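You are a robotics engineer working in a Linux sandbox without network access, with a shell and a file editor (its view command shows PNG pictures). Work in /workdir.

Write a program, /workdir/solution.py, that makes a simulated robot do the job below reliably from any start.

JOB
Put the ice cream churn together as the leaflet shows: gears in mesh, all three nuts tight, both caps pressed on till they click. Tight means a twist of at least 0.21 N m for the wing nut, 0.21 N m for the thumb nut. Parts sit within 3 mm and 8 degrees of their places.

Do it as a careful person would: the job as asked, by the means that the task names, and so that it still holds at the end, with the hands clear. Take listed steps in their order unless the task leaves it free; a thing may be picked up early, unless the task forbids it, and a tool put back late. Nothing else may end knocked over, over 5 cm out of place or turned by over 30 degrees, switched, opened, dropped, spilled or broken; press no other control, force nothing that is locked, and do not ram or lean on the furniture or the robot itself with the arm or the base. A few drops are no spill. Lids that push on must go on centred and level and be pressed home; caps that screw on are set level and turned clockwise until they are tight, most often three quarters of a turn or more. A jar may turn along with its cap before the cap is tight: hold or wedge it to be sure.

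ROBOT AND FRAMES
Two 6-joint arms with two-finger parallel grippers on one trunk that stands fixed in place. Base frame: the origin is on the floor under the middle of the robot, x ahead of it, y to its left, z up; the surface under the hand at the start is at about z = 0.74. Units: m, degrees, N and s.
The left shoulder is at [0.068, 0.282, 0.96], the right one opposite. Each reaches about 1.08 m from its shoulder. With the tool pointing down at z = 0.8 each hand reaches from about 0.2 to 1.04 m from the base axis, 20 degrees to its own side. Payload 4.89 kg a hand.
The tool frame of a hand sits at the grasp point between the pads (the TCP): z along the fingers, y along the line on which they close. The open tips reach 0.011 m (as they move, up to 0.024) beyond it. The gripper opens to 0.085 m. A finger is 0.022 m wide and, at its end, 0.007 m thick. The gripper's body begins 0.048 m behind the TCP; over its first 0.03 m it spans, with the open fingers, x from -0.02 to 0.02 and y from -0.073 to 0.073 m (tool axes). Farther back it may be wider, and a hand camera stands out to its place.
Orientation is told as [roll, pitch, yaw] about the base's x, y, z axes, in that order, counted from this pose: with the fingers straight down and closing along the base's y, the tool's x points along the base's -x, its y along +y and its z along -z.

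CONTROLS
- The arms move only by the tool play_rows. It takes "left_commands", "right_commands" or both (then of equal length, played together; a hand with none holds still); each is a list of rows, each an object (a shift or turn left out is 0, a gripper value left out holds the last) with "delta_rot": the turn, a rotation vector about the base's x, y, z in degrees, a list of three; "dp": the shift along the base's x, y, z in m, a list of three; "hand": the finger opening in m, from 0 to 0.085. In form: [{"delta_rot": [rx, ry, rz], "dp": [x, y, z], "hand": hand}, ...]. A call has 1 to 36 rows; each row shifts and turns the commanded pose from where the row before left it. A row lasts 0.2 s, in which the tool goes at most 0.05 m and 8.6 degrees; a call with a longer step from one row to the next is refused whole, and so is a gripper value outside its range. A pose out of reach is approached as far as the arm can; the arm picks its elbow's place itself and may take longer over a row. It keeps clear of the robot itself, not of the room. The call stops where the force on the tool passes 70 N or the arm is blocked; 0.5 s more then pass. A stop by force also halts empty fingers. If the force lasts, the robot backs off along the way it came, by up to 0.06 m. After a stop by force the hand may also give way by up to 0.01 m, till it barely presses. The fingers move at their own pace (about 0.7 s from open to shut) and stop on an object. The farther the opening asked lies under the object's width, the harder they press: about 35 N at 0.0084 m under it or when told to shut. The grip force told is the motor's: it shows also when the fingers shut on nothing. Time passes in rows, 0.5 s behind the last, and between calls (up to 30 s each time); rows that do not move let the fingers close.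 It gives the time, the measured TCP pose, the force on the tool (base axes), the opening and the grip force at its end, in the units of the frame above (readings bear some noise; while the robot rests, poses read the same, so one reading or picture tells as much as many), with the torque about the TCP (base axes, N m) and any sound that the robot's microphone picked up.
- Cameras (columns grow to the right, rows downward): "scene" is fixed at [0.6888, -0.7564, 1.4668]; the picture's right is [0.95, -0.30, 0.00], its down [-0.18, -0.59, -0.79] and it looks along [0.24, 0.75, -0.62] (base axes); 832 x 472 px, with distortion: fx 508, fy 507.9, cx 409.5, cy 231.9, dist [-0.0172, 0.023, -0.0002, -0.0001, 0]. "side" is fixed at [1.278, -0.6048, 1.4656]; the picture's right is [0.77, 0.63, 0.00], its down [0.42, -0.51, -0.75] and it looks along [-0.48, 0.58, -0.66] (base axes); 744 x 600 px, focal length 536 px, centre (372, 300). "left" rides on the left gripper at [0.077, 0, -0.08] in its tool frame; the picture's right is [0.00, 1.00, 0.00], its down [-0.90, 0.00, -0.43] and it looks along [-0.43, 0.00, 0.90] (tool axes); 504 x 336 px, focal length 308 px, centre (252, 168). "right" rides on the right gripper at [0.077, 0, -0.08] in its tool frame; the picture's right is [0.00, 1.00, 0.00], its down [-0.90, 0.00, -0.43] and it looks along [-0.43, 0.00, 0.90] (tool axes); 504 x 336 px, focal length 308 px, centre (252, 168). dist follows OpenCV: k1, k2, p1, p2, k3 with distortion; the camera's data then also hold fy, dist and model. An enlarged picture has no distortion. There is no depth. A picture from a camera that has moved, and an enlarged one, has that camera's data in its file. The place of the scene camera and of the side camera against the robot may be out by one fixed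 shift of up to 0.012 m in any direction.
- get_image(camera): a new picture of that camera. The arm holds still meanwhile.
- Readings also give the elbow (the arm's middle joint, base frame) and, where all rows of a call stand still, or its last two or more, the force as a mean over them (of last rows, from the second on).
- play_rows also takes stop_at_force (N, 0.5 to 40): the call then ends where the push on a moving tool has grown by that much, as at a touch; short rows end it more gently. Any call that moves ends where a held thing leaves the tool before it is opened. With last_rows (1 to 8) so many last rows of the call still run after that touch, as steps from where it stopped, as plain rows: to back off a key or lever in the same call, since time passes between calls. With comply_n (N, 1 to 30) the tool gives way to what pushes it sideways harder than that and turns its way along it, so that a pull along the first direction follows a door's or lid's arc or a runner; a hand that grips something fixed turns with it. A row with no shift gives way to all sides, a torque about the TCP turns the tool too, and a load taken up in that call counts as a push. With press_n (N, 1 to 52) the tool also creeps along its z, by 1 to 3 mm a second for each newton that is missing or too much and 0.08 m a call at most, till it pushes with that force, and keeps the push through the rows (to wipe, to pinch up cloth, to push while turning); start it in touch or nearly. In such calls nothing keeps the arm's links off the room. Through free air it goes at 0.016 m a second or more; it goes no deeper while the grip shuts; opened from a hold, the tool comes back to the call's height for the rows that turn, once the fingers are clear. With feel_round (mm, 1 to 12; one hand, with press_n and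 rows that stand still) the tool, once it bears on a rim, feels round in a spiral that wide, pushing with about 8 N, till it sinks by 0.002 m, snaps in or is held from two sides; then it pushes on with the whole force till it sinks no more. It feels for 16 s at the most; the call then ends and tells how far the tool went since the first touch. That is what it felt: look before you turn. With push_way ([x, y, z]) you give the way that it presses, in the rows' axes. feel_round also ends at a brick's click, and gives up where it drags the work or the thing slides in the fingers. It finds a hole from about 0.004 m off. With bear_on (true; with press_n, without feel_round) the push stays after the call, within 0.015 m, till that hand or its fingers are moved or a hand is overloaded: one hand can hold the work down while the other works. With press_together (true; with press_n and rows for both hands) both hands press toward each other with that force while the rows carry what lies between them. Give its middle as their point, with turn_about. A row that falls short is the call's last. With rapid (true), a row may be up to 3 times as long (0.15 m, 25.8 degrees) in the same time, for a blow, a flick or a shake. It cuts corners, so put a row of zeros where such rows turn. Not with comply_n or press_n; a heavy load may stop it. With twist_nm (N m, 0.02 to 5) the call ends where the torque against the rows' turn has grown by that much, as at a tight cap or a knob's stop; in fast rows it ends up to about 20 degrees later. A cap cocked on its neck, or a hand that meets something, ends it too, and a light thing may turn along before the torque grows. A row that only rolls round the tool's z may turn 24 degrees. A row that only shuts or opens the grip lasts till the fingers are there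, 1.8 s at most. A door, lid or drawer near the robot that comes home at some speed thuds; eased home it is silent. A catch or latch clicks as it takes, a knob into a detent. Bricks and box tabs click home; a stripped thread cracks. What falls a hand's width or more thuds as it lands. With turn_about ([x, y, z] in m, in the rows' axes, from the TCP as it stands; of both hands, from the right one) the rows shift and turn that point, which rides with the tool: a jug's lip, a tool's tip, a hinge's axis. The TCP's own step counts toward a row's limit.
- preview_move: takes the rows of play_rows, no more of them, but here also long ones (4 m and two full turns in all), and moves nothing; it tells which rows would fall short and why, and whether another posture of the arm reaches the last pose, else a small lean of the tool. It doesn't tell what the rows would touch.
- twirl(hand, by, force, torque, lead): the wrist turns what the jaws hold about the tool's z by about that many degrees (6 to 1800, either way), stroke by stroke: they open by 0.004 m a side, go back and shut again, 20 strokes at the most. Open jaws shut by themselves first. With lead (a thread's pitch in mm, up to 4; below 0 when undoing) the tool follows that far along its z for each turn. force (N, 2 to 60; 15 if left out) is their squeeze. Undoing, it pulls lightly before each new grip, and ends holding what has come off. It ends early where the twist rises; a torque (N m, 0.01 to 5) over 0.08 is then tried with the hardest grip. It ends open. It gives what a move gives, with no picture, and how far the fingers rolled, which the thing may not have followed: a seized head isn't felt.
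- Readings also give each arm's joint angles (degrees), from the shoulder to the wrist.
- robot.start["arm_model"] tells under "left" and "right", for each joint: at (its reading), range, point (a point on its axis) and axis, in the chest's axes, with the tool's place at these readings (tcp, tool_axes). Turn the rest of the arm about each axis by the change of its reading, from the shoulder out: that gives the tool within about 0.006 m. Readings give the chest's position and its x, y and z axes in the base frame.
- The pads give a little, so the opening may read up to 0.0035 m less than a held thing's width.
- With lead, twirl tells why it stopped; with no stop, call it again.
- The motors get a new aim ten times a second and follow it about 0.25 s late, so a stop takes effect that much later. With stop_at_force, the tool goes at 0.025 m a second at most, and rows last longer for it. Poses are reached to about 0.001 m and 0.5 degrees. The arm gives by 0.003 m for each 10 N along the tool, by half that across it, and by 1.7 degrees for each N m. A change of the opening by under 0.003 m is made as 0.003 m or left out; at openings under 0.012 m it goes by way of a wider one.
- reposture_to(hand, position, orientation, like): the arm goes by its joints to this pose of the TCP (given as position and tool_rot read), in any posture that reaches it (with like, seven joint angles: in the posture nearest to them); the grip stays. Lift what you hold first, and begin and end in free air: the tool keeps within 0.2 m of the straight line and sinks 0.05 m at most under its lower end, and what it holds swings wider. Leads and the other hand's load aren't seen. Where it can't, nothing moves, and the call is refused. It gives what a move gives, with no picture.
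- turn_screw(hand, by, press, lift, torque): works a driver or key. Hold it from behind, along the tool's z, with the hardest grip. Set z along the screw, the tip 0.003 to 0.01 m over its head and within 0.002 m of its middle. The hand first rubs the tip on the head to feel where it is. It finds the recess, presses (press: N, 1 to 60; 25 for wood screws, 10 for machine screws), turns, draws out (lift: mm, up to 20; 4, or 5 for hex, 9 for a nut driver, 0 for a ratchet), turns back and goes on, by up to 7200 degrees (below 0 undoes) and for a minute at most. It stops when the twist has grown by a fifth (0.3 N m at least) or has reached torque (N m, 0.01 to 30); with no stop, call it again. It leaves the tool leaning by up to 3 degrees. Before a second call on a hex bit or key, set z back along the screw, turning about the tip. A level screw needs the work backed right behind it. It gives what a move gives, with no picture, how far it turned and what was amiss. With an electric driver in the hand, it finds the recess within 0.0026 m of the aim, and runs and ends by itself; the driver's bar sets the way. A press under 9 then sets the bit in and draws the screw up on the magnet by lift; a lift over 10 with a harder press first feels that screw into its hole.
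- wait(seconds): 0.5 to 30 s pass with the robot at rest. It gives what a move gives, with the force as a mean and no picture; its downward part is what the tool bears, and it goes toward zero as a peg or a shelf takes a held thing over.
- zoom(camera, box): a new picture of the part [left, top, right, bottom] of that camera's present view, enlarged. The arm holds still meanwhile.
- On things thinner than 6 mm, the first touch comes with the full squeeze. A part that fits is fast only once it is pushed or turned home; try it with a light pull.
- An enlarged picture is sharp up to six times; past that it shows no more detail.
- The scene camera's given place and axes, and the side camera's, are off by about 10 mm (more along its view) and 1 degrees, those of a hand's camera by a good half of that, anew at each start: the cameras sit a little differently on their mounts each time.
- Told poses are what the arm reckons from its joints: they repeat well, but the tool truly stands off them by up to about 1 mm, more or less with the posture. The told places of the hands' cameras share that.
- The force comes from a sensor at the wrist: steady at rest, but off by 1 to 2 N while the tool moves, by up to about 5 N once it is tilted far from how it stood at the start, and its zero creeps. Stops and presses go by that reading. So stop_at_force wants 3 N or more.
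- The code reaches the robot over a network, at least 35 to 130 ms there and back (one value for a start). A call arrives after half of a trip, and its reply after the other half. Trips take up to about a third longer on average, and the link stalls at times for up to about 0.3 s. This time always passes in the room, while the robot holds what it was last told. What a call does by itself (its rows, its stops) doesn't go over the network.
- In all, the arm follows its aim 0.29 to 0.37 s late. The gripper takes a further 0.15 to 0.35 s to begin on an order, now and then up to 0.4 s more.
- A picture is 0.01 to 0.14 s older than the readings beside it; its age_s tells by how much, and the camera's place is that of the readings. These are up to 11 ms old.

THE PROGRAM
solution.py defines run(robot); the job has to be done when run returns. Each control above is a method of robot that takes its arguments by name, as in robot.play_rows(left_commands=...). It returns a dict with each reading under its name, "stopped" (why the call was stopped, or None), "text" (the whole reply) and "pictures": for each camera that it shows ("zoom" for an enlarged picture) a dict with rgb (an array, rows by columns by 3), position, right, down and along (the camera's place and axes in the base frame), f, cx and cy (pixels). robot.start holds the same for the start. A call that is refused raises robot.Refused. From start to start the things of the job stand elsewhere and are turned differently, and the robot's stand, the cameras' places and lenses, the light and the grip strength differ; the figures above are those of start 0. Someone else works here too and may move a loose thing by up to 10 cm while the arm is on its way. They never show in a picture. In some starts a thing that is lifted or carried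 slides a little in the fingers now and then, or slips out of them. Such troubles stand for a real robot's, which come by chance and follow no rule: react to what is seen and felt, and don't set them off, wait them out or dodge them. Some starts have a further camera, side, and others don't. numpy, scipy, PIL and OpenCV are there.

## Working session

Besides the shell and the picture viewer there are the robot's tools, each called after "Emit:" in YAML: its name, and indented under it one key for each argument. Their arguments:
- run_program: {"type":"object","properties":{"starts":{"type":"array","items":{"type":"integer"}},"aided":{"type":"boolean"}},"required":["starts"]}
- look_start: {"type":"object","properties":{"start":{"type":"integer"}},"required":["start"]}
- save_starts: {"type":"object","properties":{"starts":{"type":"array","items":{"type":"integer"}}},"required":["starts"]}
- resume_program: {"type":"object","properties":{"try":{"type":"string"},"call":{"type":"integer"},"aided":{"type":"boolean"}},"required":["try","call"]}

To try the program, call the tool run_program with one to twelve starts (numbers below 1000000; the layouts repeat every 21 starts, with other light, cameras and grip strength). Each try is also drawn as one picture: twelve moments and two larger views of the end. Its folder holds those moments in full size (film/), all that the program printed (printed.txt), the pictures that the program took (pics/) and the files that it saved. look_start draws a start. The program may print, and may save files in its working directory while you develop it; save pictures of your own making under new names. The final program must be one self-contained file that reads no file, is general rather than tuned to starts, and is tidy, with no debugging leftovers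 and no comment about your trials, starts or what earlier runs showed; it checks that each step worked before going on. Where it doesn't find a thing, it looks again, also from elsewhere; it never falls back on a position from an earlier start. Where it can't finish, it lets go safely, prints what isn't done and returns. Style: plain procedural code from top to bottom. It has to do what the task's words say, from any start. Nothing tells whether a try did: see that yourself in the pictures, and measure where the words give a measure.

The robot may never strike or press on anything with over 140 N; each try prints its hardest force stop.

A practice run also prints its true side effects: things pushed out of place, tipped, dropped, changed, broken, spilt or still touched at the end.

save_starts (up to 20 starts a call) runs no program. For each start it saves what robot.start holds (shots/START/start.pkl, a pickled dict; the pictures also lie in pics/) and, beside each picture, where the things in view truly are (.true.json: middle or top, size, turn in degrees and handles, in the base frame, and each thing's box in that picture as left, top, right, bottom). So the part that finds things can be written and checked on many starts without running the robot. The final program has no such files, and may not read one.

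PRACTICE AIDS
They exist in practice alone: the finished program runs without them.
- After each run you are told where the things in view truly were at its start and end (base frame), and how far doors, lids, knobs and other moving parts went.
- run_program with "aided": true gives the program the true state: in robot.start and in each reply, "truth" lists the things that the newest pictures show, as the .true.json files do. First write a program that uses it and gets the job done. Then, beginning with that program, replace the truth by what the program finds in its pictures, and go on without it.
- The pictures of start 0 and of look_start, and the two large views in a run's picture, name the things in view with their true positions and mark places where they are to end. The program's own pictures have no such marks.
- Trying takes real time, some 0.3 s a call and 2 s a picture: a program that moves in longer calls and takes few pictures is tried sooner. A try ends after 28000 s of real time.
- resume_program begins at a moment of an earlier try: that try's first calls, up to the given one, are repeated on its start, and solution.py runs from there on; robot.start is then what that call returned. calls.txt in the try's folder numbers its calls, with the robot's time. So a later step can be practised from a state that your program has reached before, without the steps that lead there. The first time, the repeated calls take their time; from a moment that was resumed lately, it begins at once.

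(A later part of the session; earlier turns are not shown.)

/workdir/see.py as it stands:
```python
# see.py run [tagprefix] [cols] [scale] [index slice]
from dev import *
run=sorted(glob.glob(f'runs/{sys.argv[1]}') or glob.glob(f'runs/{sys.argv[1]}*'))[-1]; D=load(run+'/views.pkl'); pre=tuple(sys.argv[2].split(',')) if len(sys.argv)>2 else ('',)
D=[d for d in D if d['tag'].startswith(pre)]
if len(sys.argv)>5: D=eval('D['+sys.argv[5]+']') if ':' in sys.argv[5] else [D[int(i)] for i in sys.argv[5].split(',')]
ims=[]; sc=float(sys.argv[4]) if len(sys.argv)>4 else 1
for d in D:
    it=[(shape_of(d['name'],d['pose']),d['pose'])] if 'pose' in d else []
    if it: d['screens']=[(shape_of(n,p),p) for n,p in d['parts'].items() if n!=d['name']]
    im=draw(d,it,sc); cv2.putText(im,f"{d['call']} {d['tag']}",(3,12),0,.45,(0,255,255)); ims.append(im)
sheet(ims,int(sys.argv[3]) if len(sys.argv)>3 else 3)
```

View /workdir/runs/043_start20/film.png

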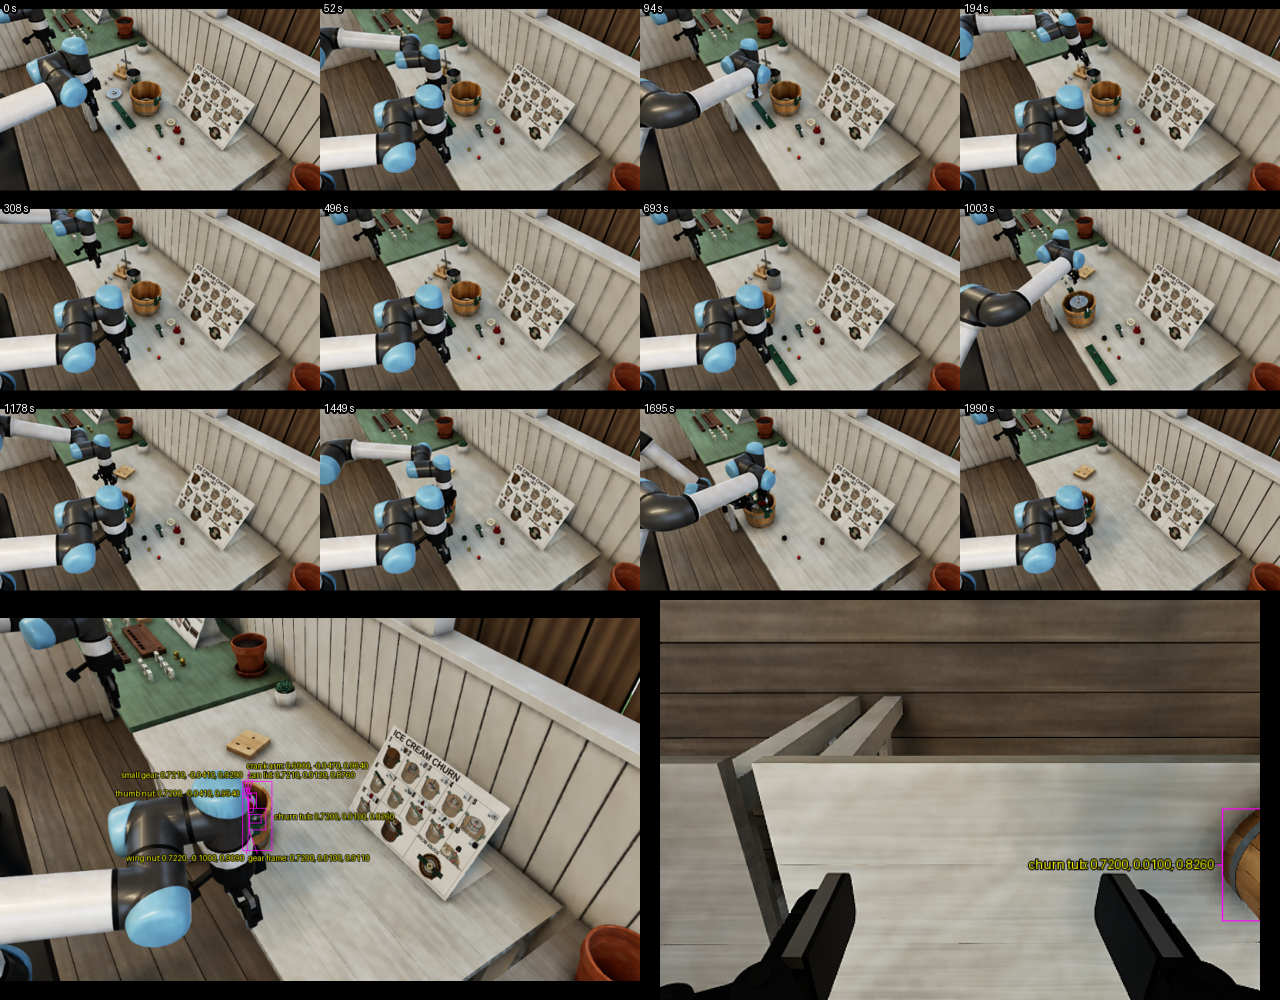

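```bash
cd /workdir; python3 see.py 043_start20 "settle shaft cap,settle small gear" 3 0.8 0,1,4,5,-2,-1; echo 20; sed -n 1,48p runs/043_start20/log.txt | grep -v 'spot' | cut -c1-160;  echo 23; grep 'settle3 tub\|settle6 tub\|settle2 tub\|CHECK\|settle3 frame\|pecked' runs/043_start23/log.txt | cut -c1-130; echo 21;  awk '/CHECK frame/{f=1} /CHECK wing nut 2/{f=0} f' runs/043_start21/log.txt | grep -v 'spot\|slide' | cut -c1-190
```

```text
20
  mount left 8 [ 5.6 -0.6 -1.4] yaw -0.1 lean [0.2 0.2] 739.25
  #51 settle4 frame 0.82 [744.   28.5 739.4] yaw -89.5 lean [0. 0.] moved [-0.  -0.4  0.2] -0.0
  mount left 12 [ 4.7 -1.3 -1.1] yaw -0.0 lean [0.1 0.3] 739.06
  #54 play_ {'stop_at_force': 4} l 82.8 [0.7433, 0.1137, 0.7734] [-0.1, -0.1, -157.3] F [1.0, -0.1, 0.9] T [-0.01, 0.09, 0.0] op 0.0 34.8 the force
  calib left [ 4.7 -1.  -1.7] yaw -0.0 lean [0.1 0.3] table 739.75 seen 739.06
  mount right 8 [ -6.   -1.2 -13.7] yaw -0.0 lean [0.5 0.1] 739.26
  #79 settle4 frame 0.79 [744.1  28.5 739. ] yaw -89.4 lean [0. 0.] moved [-0.2 -0.7 -0.3] 0.0
  mount right 12 [ -5.5  -0.8 -13.5] yaw 0.1 lean [ 0.6 -0. ] 739.37
  #84 play_ {'stop_at_force': 4} r 139.8 [0.7453, -0.0564, 0.7734] [0.2, -0.1, 156.1] F [0.5, 0.5, 0.9] T [-0.08, 0.05, 0.02] op 0.0 31.2 the force
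  calib right [ -5.5  -0.6 -13.8] yaw 0.1 lean [ 0.6 -0. ] table 739.75 seen 739.37
CHECK found call 84 t 139.8 real 617
  #88 settle2 frame 0.89 [743.8  28.7 739.6] yaw -89.5 lean [0. 0.] moved [-0.4  0.1 -0.1] 0.1
Trouble: there is no room to take the frame
  #118 settle2 frame 0.87 [743.8  29.2 739.7] yaw -89.5 lean [0. 0.] moved [-0.1  0.5 -0. ] -0.1
Trouble: there is no room to take the frame
23
CHECK found call 84 t 141.5 real 621
  #107 settle2 tub 0.90 [874.5  31.2 740.2] yaw -90.7 lean [0. 0.] moved [0.2 0.  0.1] -0.2
  #122 settle2 tub 0.89 [726.2  18.7 739.7] yaw -85.0 lean [0. 0.] moved [5.9 7.8 2.2] 4.5
  #129 settle3 tub 0.87 [725.9  19.1 739.6] yaw -85.0 lean [0. 0.] moved [-0.3  0.3 -0. ] -0.0
  pecked can [-0.5  0.1 -0.2] yaw 0.0 lean [-0.3  0. ] calls 4
CHECK can call 156 t 310.1 real 798
  pecked dasher [-0.3 -0.4  0.2] yaw 0.0 lean [-0.2  0.1] calls 4
CHECK dasher call 190 t 366.6 real 851
  pecked slat 1 [-0.3 -1.2  0.7] yaw -0.1 lean [-0.3 -0. ] calls 4
CHECK slat 1 call 223 t 428.3 real 911
  pecked slat 2 [1.1 0.3 0.5] yaw -0.1 lean [ 0.1 -0.1] calls 4
CHECK slat 2 call 254 t 482.2 real 966
  pecked lid [ 0.2 -0.1  4.8] yaw 0.3 lean [ 0.2 -0.1] calls 4
CHECK lid call 296 t 555.5 real 1053
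  #309 settle6 tub 0.77 [726.  19. 740.] yaw -84.9 lean [0. 0.] moved [-0.5 -0.3  0.4] 0.1
  pecked frame [0.6 0.5 0.7] yaw 0.1 lean [ 0.1 -0.1] calls 11
  #341 settle3 frame 0.87 [726.5  18.7 890.4] yaw -84.8 lean [0.2 0.1] moved [ 0.5 -0.2  0.4] 0.0
CHECK frame call 341 t 636.5 real 1154
  #348 settle3 tub 0.71 [725.7  19.2 738.9] yaw -84.9 lean [0. 0.] moved [-0.3  0.2 -1.1] 0.0
  pecked wing nut 1 [-0.6 -0.   0.2] yaw -0.0 lean [0.  0.1] calls 4
CHECK wing nut 1 call 451 t 836.5 real 1448
  #457 settle3 tub 0.70 [726.4  19.6 738.7] yaw -84.9 lean [0. 0.] moved [ 0.7  0.3 -0.2] 0.0
  pecked wing nut 2 [ 1.1  0.6 -0.5] yaw -0.1 lean [ 0.4 -0. ] calls 20
CHECK wing nut 2 call 580 t 1062.7 real 1808
  pecked large gear [-0.1 -0.4 -0.5] yaw -0.0 lean [-0.1  0.1] calls 4
CHECK large gear call 615 t 1124.2 real 1864
  #621 settle3 frame 0.95 [725.9  19.3 890.2] yaw -84.7 lean [0. 0.] moved [-1.2  0.2 -0.2] 0.2
  pecked small gear [ 0.3 -0.4  0. ] yaw -0.1 lean [-0.2  0.1] calls 2
CHECK small gear call 645 t 1178.4 real 1922
  pecked shaft cap [-0.6  0.1 -0.8] yaw -0.1 lean [-0.  -0.1] calls 4
CHECK shaft cap call 681 t 1237.3 real 2003
  pecked crank [ 0.1  0.5 -0.7] yaw 0.2 lean [-0.   0.2] calls 4
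CHECK crank call 719 t 1300.0 real 2219
  pecked thumb nut [-0.5  0.4  0.8] yaw -0.2 lean [-0.   0.1] calls 4
CHECK thumb nut call 840 t 1517.7 real 3720
  pecked grip [-0.2  0.2 -0.4] yaw -0.2 lean [0.1 0.3] calls 2
CHECK grip call 872 t 1569.7 real 3772
  pecked grip cap [-0.5  0.2  0.6] yaw -0.1 lean [ 0.  -0.3] calls 3
CHECK grip cap call 909 t 1630.8 real 3856
21
CHECK frame call 623 t 1087.7 real 1720
  #630 settle3 tub 0.38 [722.6   6.3 742.3] yaw -91.1 lean [0. 0.] moved [-0.  -1.3 -1.4] 0.0
  #634 settle2 wing nut 1 0.51 [790.6 453.5 742.2] yaw 105.7 lean [0. 0.] moved [ 0.4  1.  -0.3] 0.6
  #636 settle1 wing nut 1 0.78 [791.3 453.7 742.2] yaw 105.7 lean [0. 0.] moved [0.7 0.2 0. ] 0.0
  #644 took wing nut 1 left tilt 0 roll 87 op 0.0161 N 25.1
  #649 play_ {'stop_at_force': 4} l 1132.4 [0.7255, 0.1157, 0.9396] [-0.3, 0.0, -16.2] F [0.1, -0.5, 0.5] T [0.07, 0.02, 0.01] op 0.0161 24.4 the force
  #653 play_ {'stop_at_force': 4} l 1136.6 [0.7254, 0.1162, 0.9389] [-0.3, 0.0, -16.7] F [-0.2, 0.1, 0.6] T [0.05, 0.02, 0.0] op 0.0161 25.3 the force
  #656 play_ {'stop_at_force': 4} l 1139.8 [0.726, 0.115, 0.9394] [-0.3, 0.0, -16.2] F [-0.3, -0.5, 1.0] T [0.04, -0.03, -0.01] op 0.0161 24.5 the force
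  #658 play_ {'stop_at_force': 4} l 1142.1 [0.7258, 0.1168, 0.9375] [-0.3, 0.0, -16.2] F [-0.4, -0.4, 0.4] T [0.11, -0.02, 0.0] op 0.0161 24.9 the force
  pecked wing nut 1 [-0.1 -1.1  2.9] yaw 0.0 lean [ 0.1 -0.1] calls 12
  MISS 0.004 0.016
Trouble: the hand missed the wing nut 1
  guesses wing nut 1 [(726, 119, 918, 0), (728, 98, 752, 123), (753, 96, 752, 123), (599, 200, 752, 180), (599, 221, 751, 89)] 371s
  #703 lie wing nut 1 0.77 [725. 118. 916.] lean 0 from [726. 119. 918.] 0 6s
  #709 settle3 wing nut 1 0.84 [725.2 118.3 906.2] yaw 21.8 lean [ 0.4 -0.2] moved [0.6 2.  3.9] -0.1
  #775 play_ {'twist_nm': 0.16} l 1398.6 [0.7247, 0.116, 0.9293] [-0.3, 0.1, -7.6] F [0.0, -0.4, 0.3] T [0.05, 0.01, -0.11] op 0.0161 25.2 the torque grew by the amount asked; the commanded 
  twists [0.08 0.17 0.15 0.2  0.23 0.31 0.27 0.34 0.29 0.3  0.37 0.32 0.37] idle 0.002
  #796 settle3 wing nut 1 0.55 [724.6 116.2 900.4] yaw -3.6 lean [-1.6 -0.8] moved [-0.1 -0.1 -1.9] 22.4
  fitted wing nut 1 [-109.9   -0.1  158.1] yaw 87.5 lean [0. 0.]
CHECK wing nut 1 call 796 t 1425.8 real 2556
  #802 settle3 tub 0.50 [721.9   6.2 740.2] yaw -91.1 lean [0. 0.] moved [-0.7 -0.1 -2.1] 0.0
  #806 settle2 wing nut 2 0.52 [781.4 345.8 742.3] yaw 76.2 lean [0. 0.] moved [ 0.4  2.6 -0.2] 0.6
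  #808 settle1 wing nut 2 0.74 [780.9 343.3 742.3] yaw 76.2 lean [0. 0.] moved [-0.5 -2.5  0. ] 0.0
  #816 took wing nut 2 left tilt 0 roll -71 op 0.0161 N 24.5
  #822 play_ {'stop_at_force': 4} l 1467.1 [0.7211, -0.1044, 0.9369] [-0.1, -0.3, -31.2] F [-0.6, 0.5, -0.6] T [-0.06, -0.02, 0.01] op 0.0161 24.8 the force
  #826 play_ {'stop_at_force': 4} l 1471.4 [0.7199, -0.1039, 0.934] [0.4, -0.4, -31.8] F [0.5, -0.2, 0.7] T [0.02, 0.01, 0.0] op 0.0161 25.3 the force
  pecked wing nut 2 [-0.8  0.7  1. ] yaw -0.4 lean [ 0.2 -0.1] calls 8
Trouble: the wing nut 2 does not get tight
  #948 settle3 wing nut 2 0.67 [ 720.4 -104.2  904.7] yaw 141.8 lean [-0.1 -0.3] moved [-0.8 -1.5  2.2] 15.8
Trouble: the wing nut 2 does not get tight
  #1055 settle3 wing nut 2 0.63 [ 719.2 -103.9  904.6] yaw 21.5 lean [ 0.1 -0.6] moved [-0.5 -0.9  2.1] -0.2
  #1059 play_ {'twist_nm': 0.16} r 1850.1 [0.7191, -0.1039, 0.931] [0.2, 0.0, -56.7] F [-0.3, 0.7, 0.9] T [-0.07, -0.02, -0.07] op 0.0161 24.7 the torque grew by the amount asked; the comman
  twists [0.08 0.09 0.09 0.08 0.09 0.11 0.23 0.31 0.32 0.31 0.41] idle 0.03
  #1078 settle3 wing nut 2 0.61 [ 719.  -103.3  904.5] yaw -46.4 lean [-0.9  2.6] moved [-0.7 -0.3  2. ] 25.3
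  fitted wing nut 2 [110.3  -0.7 162. ] yaw 44.4 lean [0. 0.]
```

View /workdir/v/a.png

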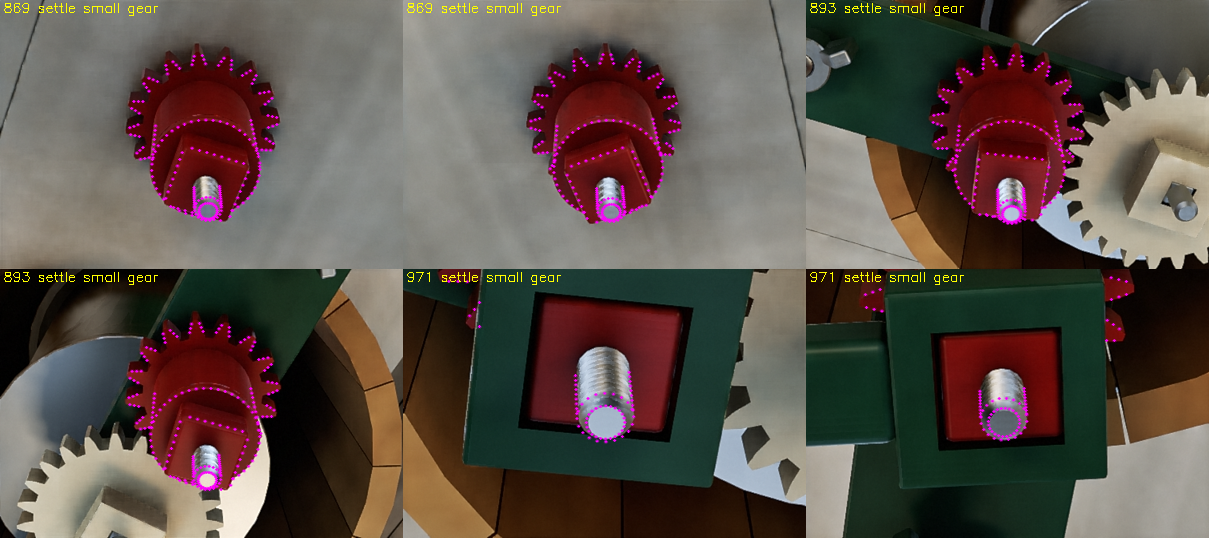

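```bash
cd /workdir; for s in 21 26; do echo == $s; awk '/CHECK can/{exit} {print}' runs/043_start$s/log.txt | grep -v 'slide\|spot [^tf]' | cut -c1-150; done; for s in 20 22 23 24 25 27 28; do grep ' calib ' runs/043_start$s/log.txt; done
```

```text
== 21
  spot tub 0 0.49 [893, 33, 88]
  spot frame 0 0.57 [714, 24, -92]
  mount left 8 [ 4.7  0.5 -3.5] yaw -0.6 lean [ 0.3 -0.1] 739.27
  #51 settle4 frame 0.72 [719.9  21.2 739.5] yaw -91.6 lean [0. 0.] moved [-0.3 -0.6  0.2] 0.0
  mount left 12 [ 4.1 -0.2 -3.2] yaw -0.4 lean [ 0.2 -0.1] 739.15
  #56 play_ {'stop_at_force': 4} l 92.1 [0.723, 0.1059, 0.7737] [0.1, -0.2, -158.4] F [-0.3, -0.1, 1.5] T [0.04, 0.02, 0.02] op 0.0 15.2 the force
  calib left [ 4.1  0.2 -4. ] yaw -0.4 lean [ 0.2 -0.1] table 740.05 seen 739.15
  mount right 8 [-1.7  2.8  2.8] yaw -0.5 lean [-0.7  0.1] 741.22
  #81 settle4 frame 0.77 [720.3  20.9 740.9] yaw -91.6 lean [0. 0.] moved [-0.2 -1.  -0.3] 0.0
  mount right 12 [-1.7  2.9  3. ] yaw -0.4 lean [-0.7  0. ] 741.24
  #86 play_ {'stop_at_force': 4} r 152.6 [0.7175, -0.0634, 0.7786] [0.1, 0.0, 156.8] F [-0.6, 0.4, 0.9] T [-0.01, 0.01, -0.03] op 0.0331 7.6 the force
  calib right [-1.7  4.4 -0.4] yaw -0.4 lean [-0.7  0. ] table 744.95 seen 741.24
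  spot tub 2 0.53 [899, 32, 88]
  spot frame 2 0.76 [720, 22, -92]
  spot thumb nut 0 0.76 [727, -156, 0]
CHECK found call 86 t 152.6 real 609
  #90 settle2 frame 0.28 [709.8  13.3 742.6] yaw -94.3 lean [0. 0.] moved [-10.2  -8.9   0.1] -2.6
Trouble: the frame is not where it was
  spot tub 2 0.6 [899, 32, 89]
  spot thumb nut 2 0.73 [728, -156, 0]
  guesses frame [(706, -11, 764, 0), (704, -62, 764, 0), (708, 47, 764, 0), (704, -31, 762, 90), (703, -83, 762, 90)] 41s
  #130 lie frame 0.78 [706. -12. 765.] lean 0 from [706. -11. 764.] 0 15s
  #134 settle2 frame 0.83 [706.4 -11.8 744.6] yaw -92.3 lean [0. 0.] moved [-0.   0.4  0.3] -0.0
  #136 settle1 frame 0.82 [706.4 -12.  744.6] yaw -92.3 lean [0. 0.] moved [ 0.1 -0.2  0. ] 0.0
  #144 took frame right tilt 0 roll -66 op 0.04 N 24.9
  #146 play_ {'stop_at_force': 4} r 326.8 [0.6598, -0.3255, 0.769] [0.1, -0.1, -89.8] F [0.0, 0.3, -2.5] T [-0.01, 0.01, 0.02] op 0.04 25.1 the force
  #153 settle2 tub 0.84 [898.6  31.6 740.2] yaw -91.8 lean [0. 0.] moved [-0.  -0.1 -2.3] -0.6
  #156 settle1 tub 0.80 [898.6  31.5 740.2] yaw -91.8 lean [0. 0.] moved [-0.1 -0.1  0. ] 0.0
  #169 settle2 tub 0.85 [722.7   8.  739.3] yaw -91.1 lean [0. 0.] moved [ 1.  -0.9  0.7] -0.3
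  #175 settle3 tub 0.82 [722.7   7.9 739.4] yaw -91.1 lean [0. 0.] moved [-0.  -0.1  0.2] -0.0
  #179 settle2 can 0.89 [915.8 267.5 740. ] yaw 0.0 lean [0. 0.] moved [ 1.3  0.3 -2.5] 0.0
  #181 settle1 can 0.91 [916.1 267.3 740. ] yaw 0.0 lean [0. 0.] moved [ 0.3 -0.2  0. ] 0.0
  #186 took can left tilt 0 roll -4 op 0.0048 N 22.9
  #190 play_ {'stop_at_force': 4} l 419.1 [0.7002, -0.0315, 0.8739] [0.1, 0.0, -31.6] F [-0.5, -0.3, -1.5] T [-0.02, -0.05, 0.0] op 0.0048 22.8 the fo
  pecked can [1.  0.7 0.5] yaw -0.3 lean [ 0.1 -0. ] calls 2
  #198 settle3 can 0.95 [722.8   8.1 751.7] yaw -31.4 lean [0.1 0. ] moved [ 0.1  0.2 -0.2] 0.0
  fitted can [-0.2  0.1 12.3] yaw 59.7 lean [0. 0.]
== 26
  spot tub 0 0.47 [869, -9, 89]
  spot frame 0 0.67 [705, 93, -91]
  mount left 8 [ 0.8  0.3 -6.1] yaw 0.0 lean [0.2 0.8] 738.61
  #51 settle4 frame 0.84 [704.2  97.4 738.1] yaw -90.4 lean [0. 0.] moved [ 0.3  0.3 -0.5] -0.0
  mount left 12 [ 1.6  0.8 -6.4] yaw -0.1 lean [0.2 0.7] 738.67
  #56 play_ {'stop_at_force': 4} l 86.4 [0.704, 0.1826, 0.7726] [0.1, -0.2, -153.5] F [0.2, -0.1, 0.5] T [0.01, 0.02, 0.02] op 0.0 19.4 the force
  calib left [ 1.6  0.9 -6.6] yaw -0.1 lean [0.2 0.7] table 738.95 seen 738.67
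  mount right 8 [-4.8 -3.3 -9.9] yaw 0.1 lean [-0.2  0.2] 740.09
  #81 settle4 frame 0.82 [704.   96.7 738.4] yaw -90.1 lean [0. 0.] moved [-0.2 -0.7 -1.7] 0.1
  mount right 12 [-4.3 -0.9 -9.8] yaw 0.1 lean [0.2 0.1] 739.94
  #86 play_ {'stop_at_force': 4} r 144.3 [0.7041, 0.012, 0.7735] [0.3, 0.0, 117.3] F [0.3, 0.2, 0.7] T [-0.02, 0.02, 0.01] op 0.0 19.4 the force
  calib right [-4.3 -1.  -9.7] yaw 0.1 lean [0.2 0.1] table 739.85 seen 739.94
  spot tub 2 0.72 [871, -5, 89]
  spot frame 2 0.79 [704, 97, -90]
  spot thumb nut 0 0.87 [675, -69, 0]
CHECK found call 86 t 144.3 real 602
  #90 settle2 frame 0.88 [704.1  97.2 740.1] yaw -90.3 lean [0. 0.] moved [ 0.1 -0.2  0.7] -0.1
  #92 settle1 frame 0.92 [704.6  97.3 740.1] yaw -90.3 lean [0. 0.] moved [0.5 0.1 0. ] 0.0
  #97 took frame right tilt 0 roll 120 op 0.04 N 26.8
  #99 play_ {'stop_at_force': 4} r 198.4 [0.7609, -0.4254, 0.7645] [0.1, 0.2, -0.4] F [0.2, 0.1, -2.6] T [-0.02, -0.04, 0.03] op 0.04 26.6 the force
  #106 settle2 thumb nut 0.72 [675.2 -68.1 740. ] yaw 0.0 lean [0. 0.] moved [0.3 0.4 0.6] 0.0
  #108 settle1 thumb nut 0.70 [675.3 -67.7 740. ] yaw 0.0 lean [0. 0.] moved [0.  0.5 0. ] 0.0
  #115 took thumb nut right tilt 0 roll 4 op 0.0269 N 27.4
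  #117 play_ {'stop_at_force': 4} r 223.9 [0.6849, -0.2003, 0.7676] [0.6, 0.0, 15.1] F [0.3, 0.2, 0.1] T [-0.02, -0.01, 0.02] op 0.0269 26.7 the force
  #124 settle2 tub 0.92 [872.2  -5.1 739.3] yaw -91.1 lean [0. 0.] moved [ 0.8  0.2 -0.1] 0.0
  #126 settle1 tub 0.86 [871.9  -4.9 739.3] yaw -91.1 lean [0. 0.] moved [-0.3  0.2  0. ] 0.0
  #139 settle2 tub 0.90 [720.5  11.3 739.2] yaw -89.5 lean [0. 0.] moved [ 0.1 -0.2  1.2] 0.2
  #146 settle3 tub 0.89 [720.4  11.3 738.4] yaw -89.5 lean [0. 0.] moved [-0.1  0.  -0.8] -0.0
  #150 settle2 can 0.91 [945.7 226.1 738.4] yaw 0.0 lean [0. 0.] moved [ 0.2  0.9 -1. ] 0.0
  #152 settle1 can 0.93 [945.6 226.1 738.4] yaw 0.0 lean [0. 0.] moved [-0.1 -0.   0. ] 0.0
  #158 took can left tilt 0 roll -1 op 0.0048 N 24.7
  #164 play_ {'stop_at_force': 4} l 313.0 [0.7421, 0.0523, 0.8725] [-0.3, -0.4, -29.6] F [-0.2, -0.3, -1.4] T [0.11, -0.07, 0.01] op 0.0048 24.9 the f
  pecked can [0.5 0.1 0. ] yaw 0.1 lean [-0.1 -0.2] calls 4
  #172 settle3 can 0.95 [719.9  12.3 751.2] yaw -29.4 lean [-0.   0.3] moved [-0.5  0.9  0.3] -0.0
  fitted can [-0.9 -0.5 12.8] yaw 60.1 lean [0. 0.]
  calib left [ 4.7 -1.  -1.7] yaw -0.0 lean [0.1 0.3] table 739.75 seen 739.06
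  calib right [ -5.5  -0.6 -13.8] yaw 0.1 lean [ 0.6 -0. ] table 739.75 seen 739.37
  calib left [ 1.1  3.6 -4. ] yaw 0.4 lean [-0.2 -0.2] table 740.45 seen 738.99
  calib right [2.2 0.9 0. ] yaw 0.3 lean [ 0.7 -0.1] table 740.05 seen 739.63
  calib left [-5.3 -1.1 -1.2] yaw -0.4 lean [-0.2 -0.1] table 739.85 seen 739.69
  calib right [-1.   0.3  2. ] yaw -0.1 lean [0.  0.3] table 740.35 seen 739.95
  calib left [-4.6 -1.4  7.8] yaw -0.4 lean [-0.4  0.2] table 739.75 seen 738.59
  calib right [-0.3 -3.8 -4.9] yaw -0.3 lean [ 0.2 -0.4] table 740.15 seen 739.43
  calib left [-1.5  6.6 -2.7] yaw 0.0 lean [-0.7 -0.3] table 740.85 seen 741.12
  calib right [ 2.3 -1.   3.3] yaw -0.2 lean [-1.  -0.5] table 740.35 seen 739.73
  calib left [ 1.3 -0.7 -1.9] yaw 0.0 lean [-0.2 -0.3] table 739.85 seen 738.49
  calib right [-4.1  0.3  7.6] yaw 0.1 lean [-0.  -0.1] table 740.55 seen 739.49
  calib left [ 6.8  3.8 -2.1] yaw 0.1 lean [ 0.  -0.1] table 740.85 seen 739.81
  calib right [ 6.5 -5.  10.3] yaw -0.6 lean [-0.4 -0.7] table 739.65 seen 738.89
```

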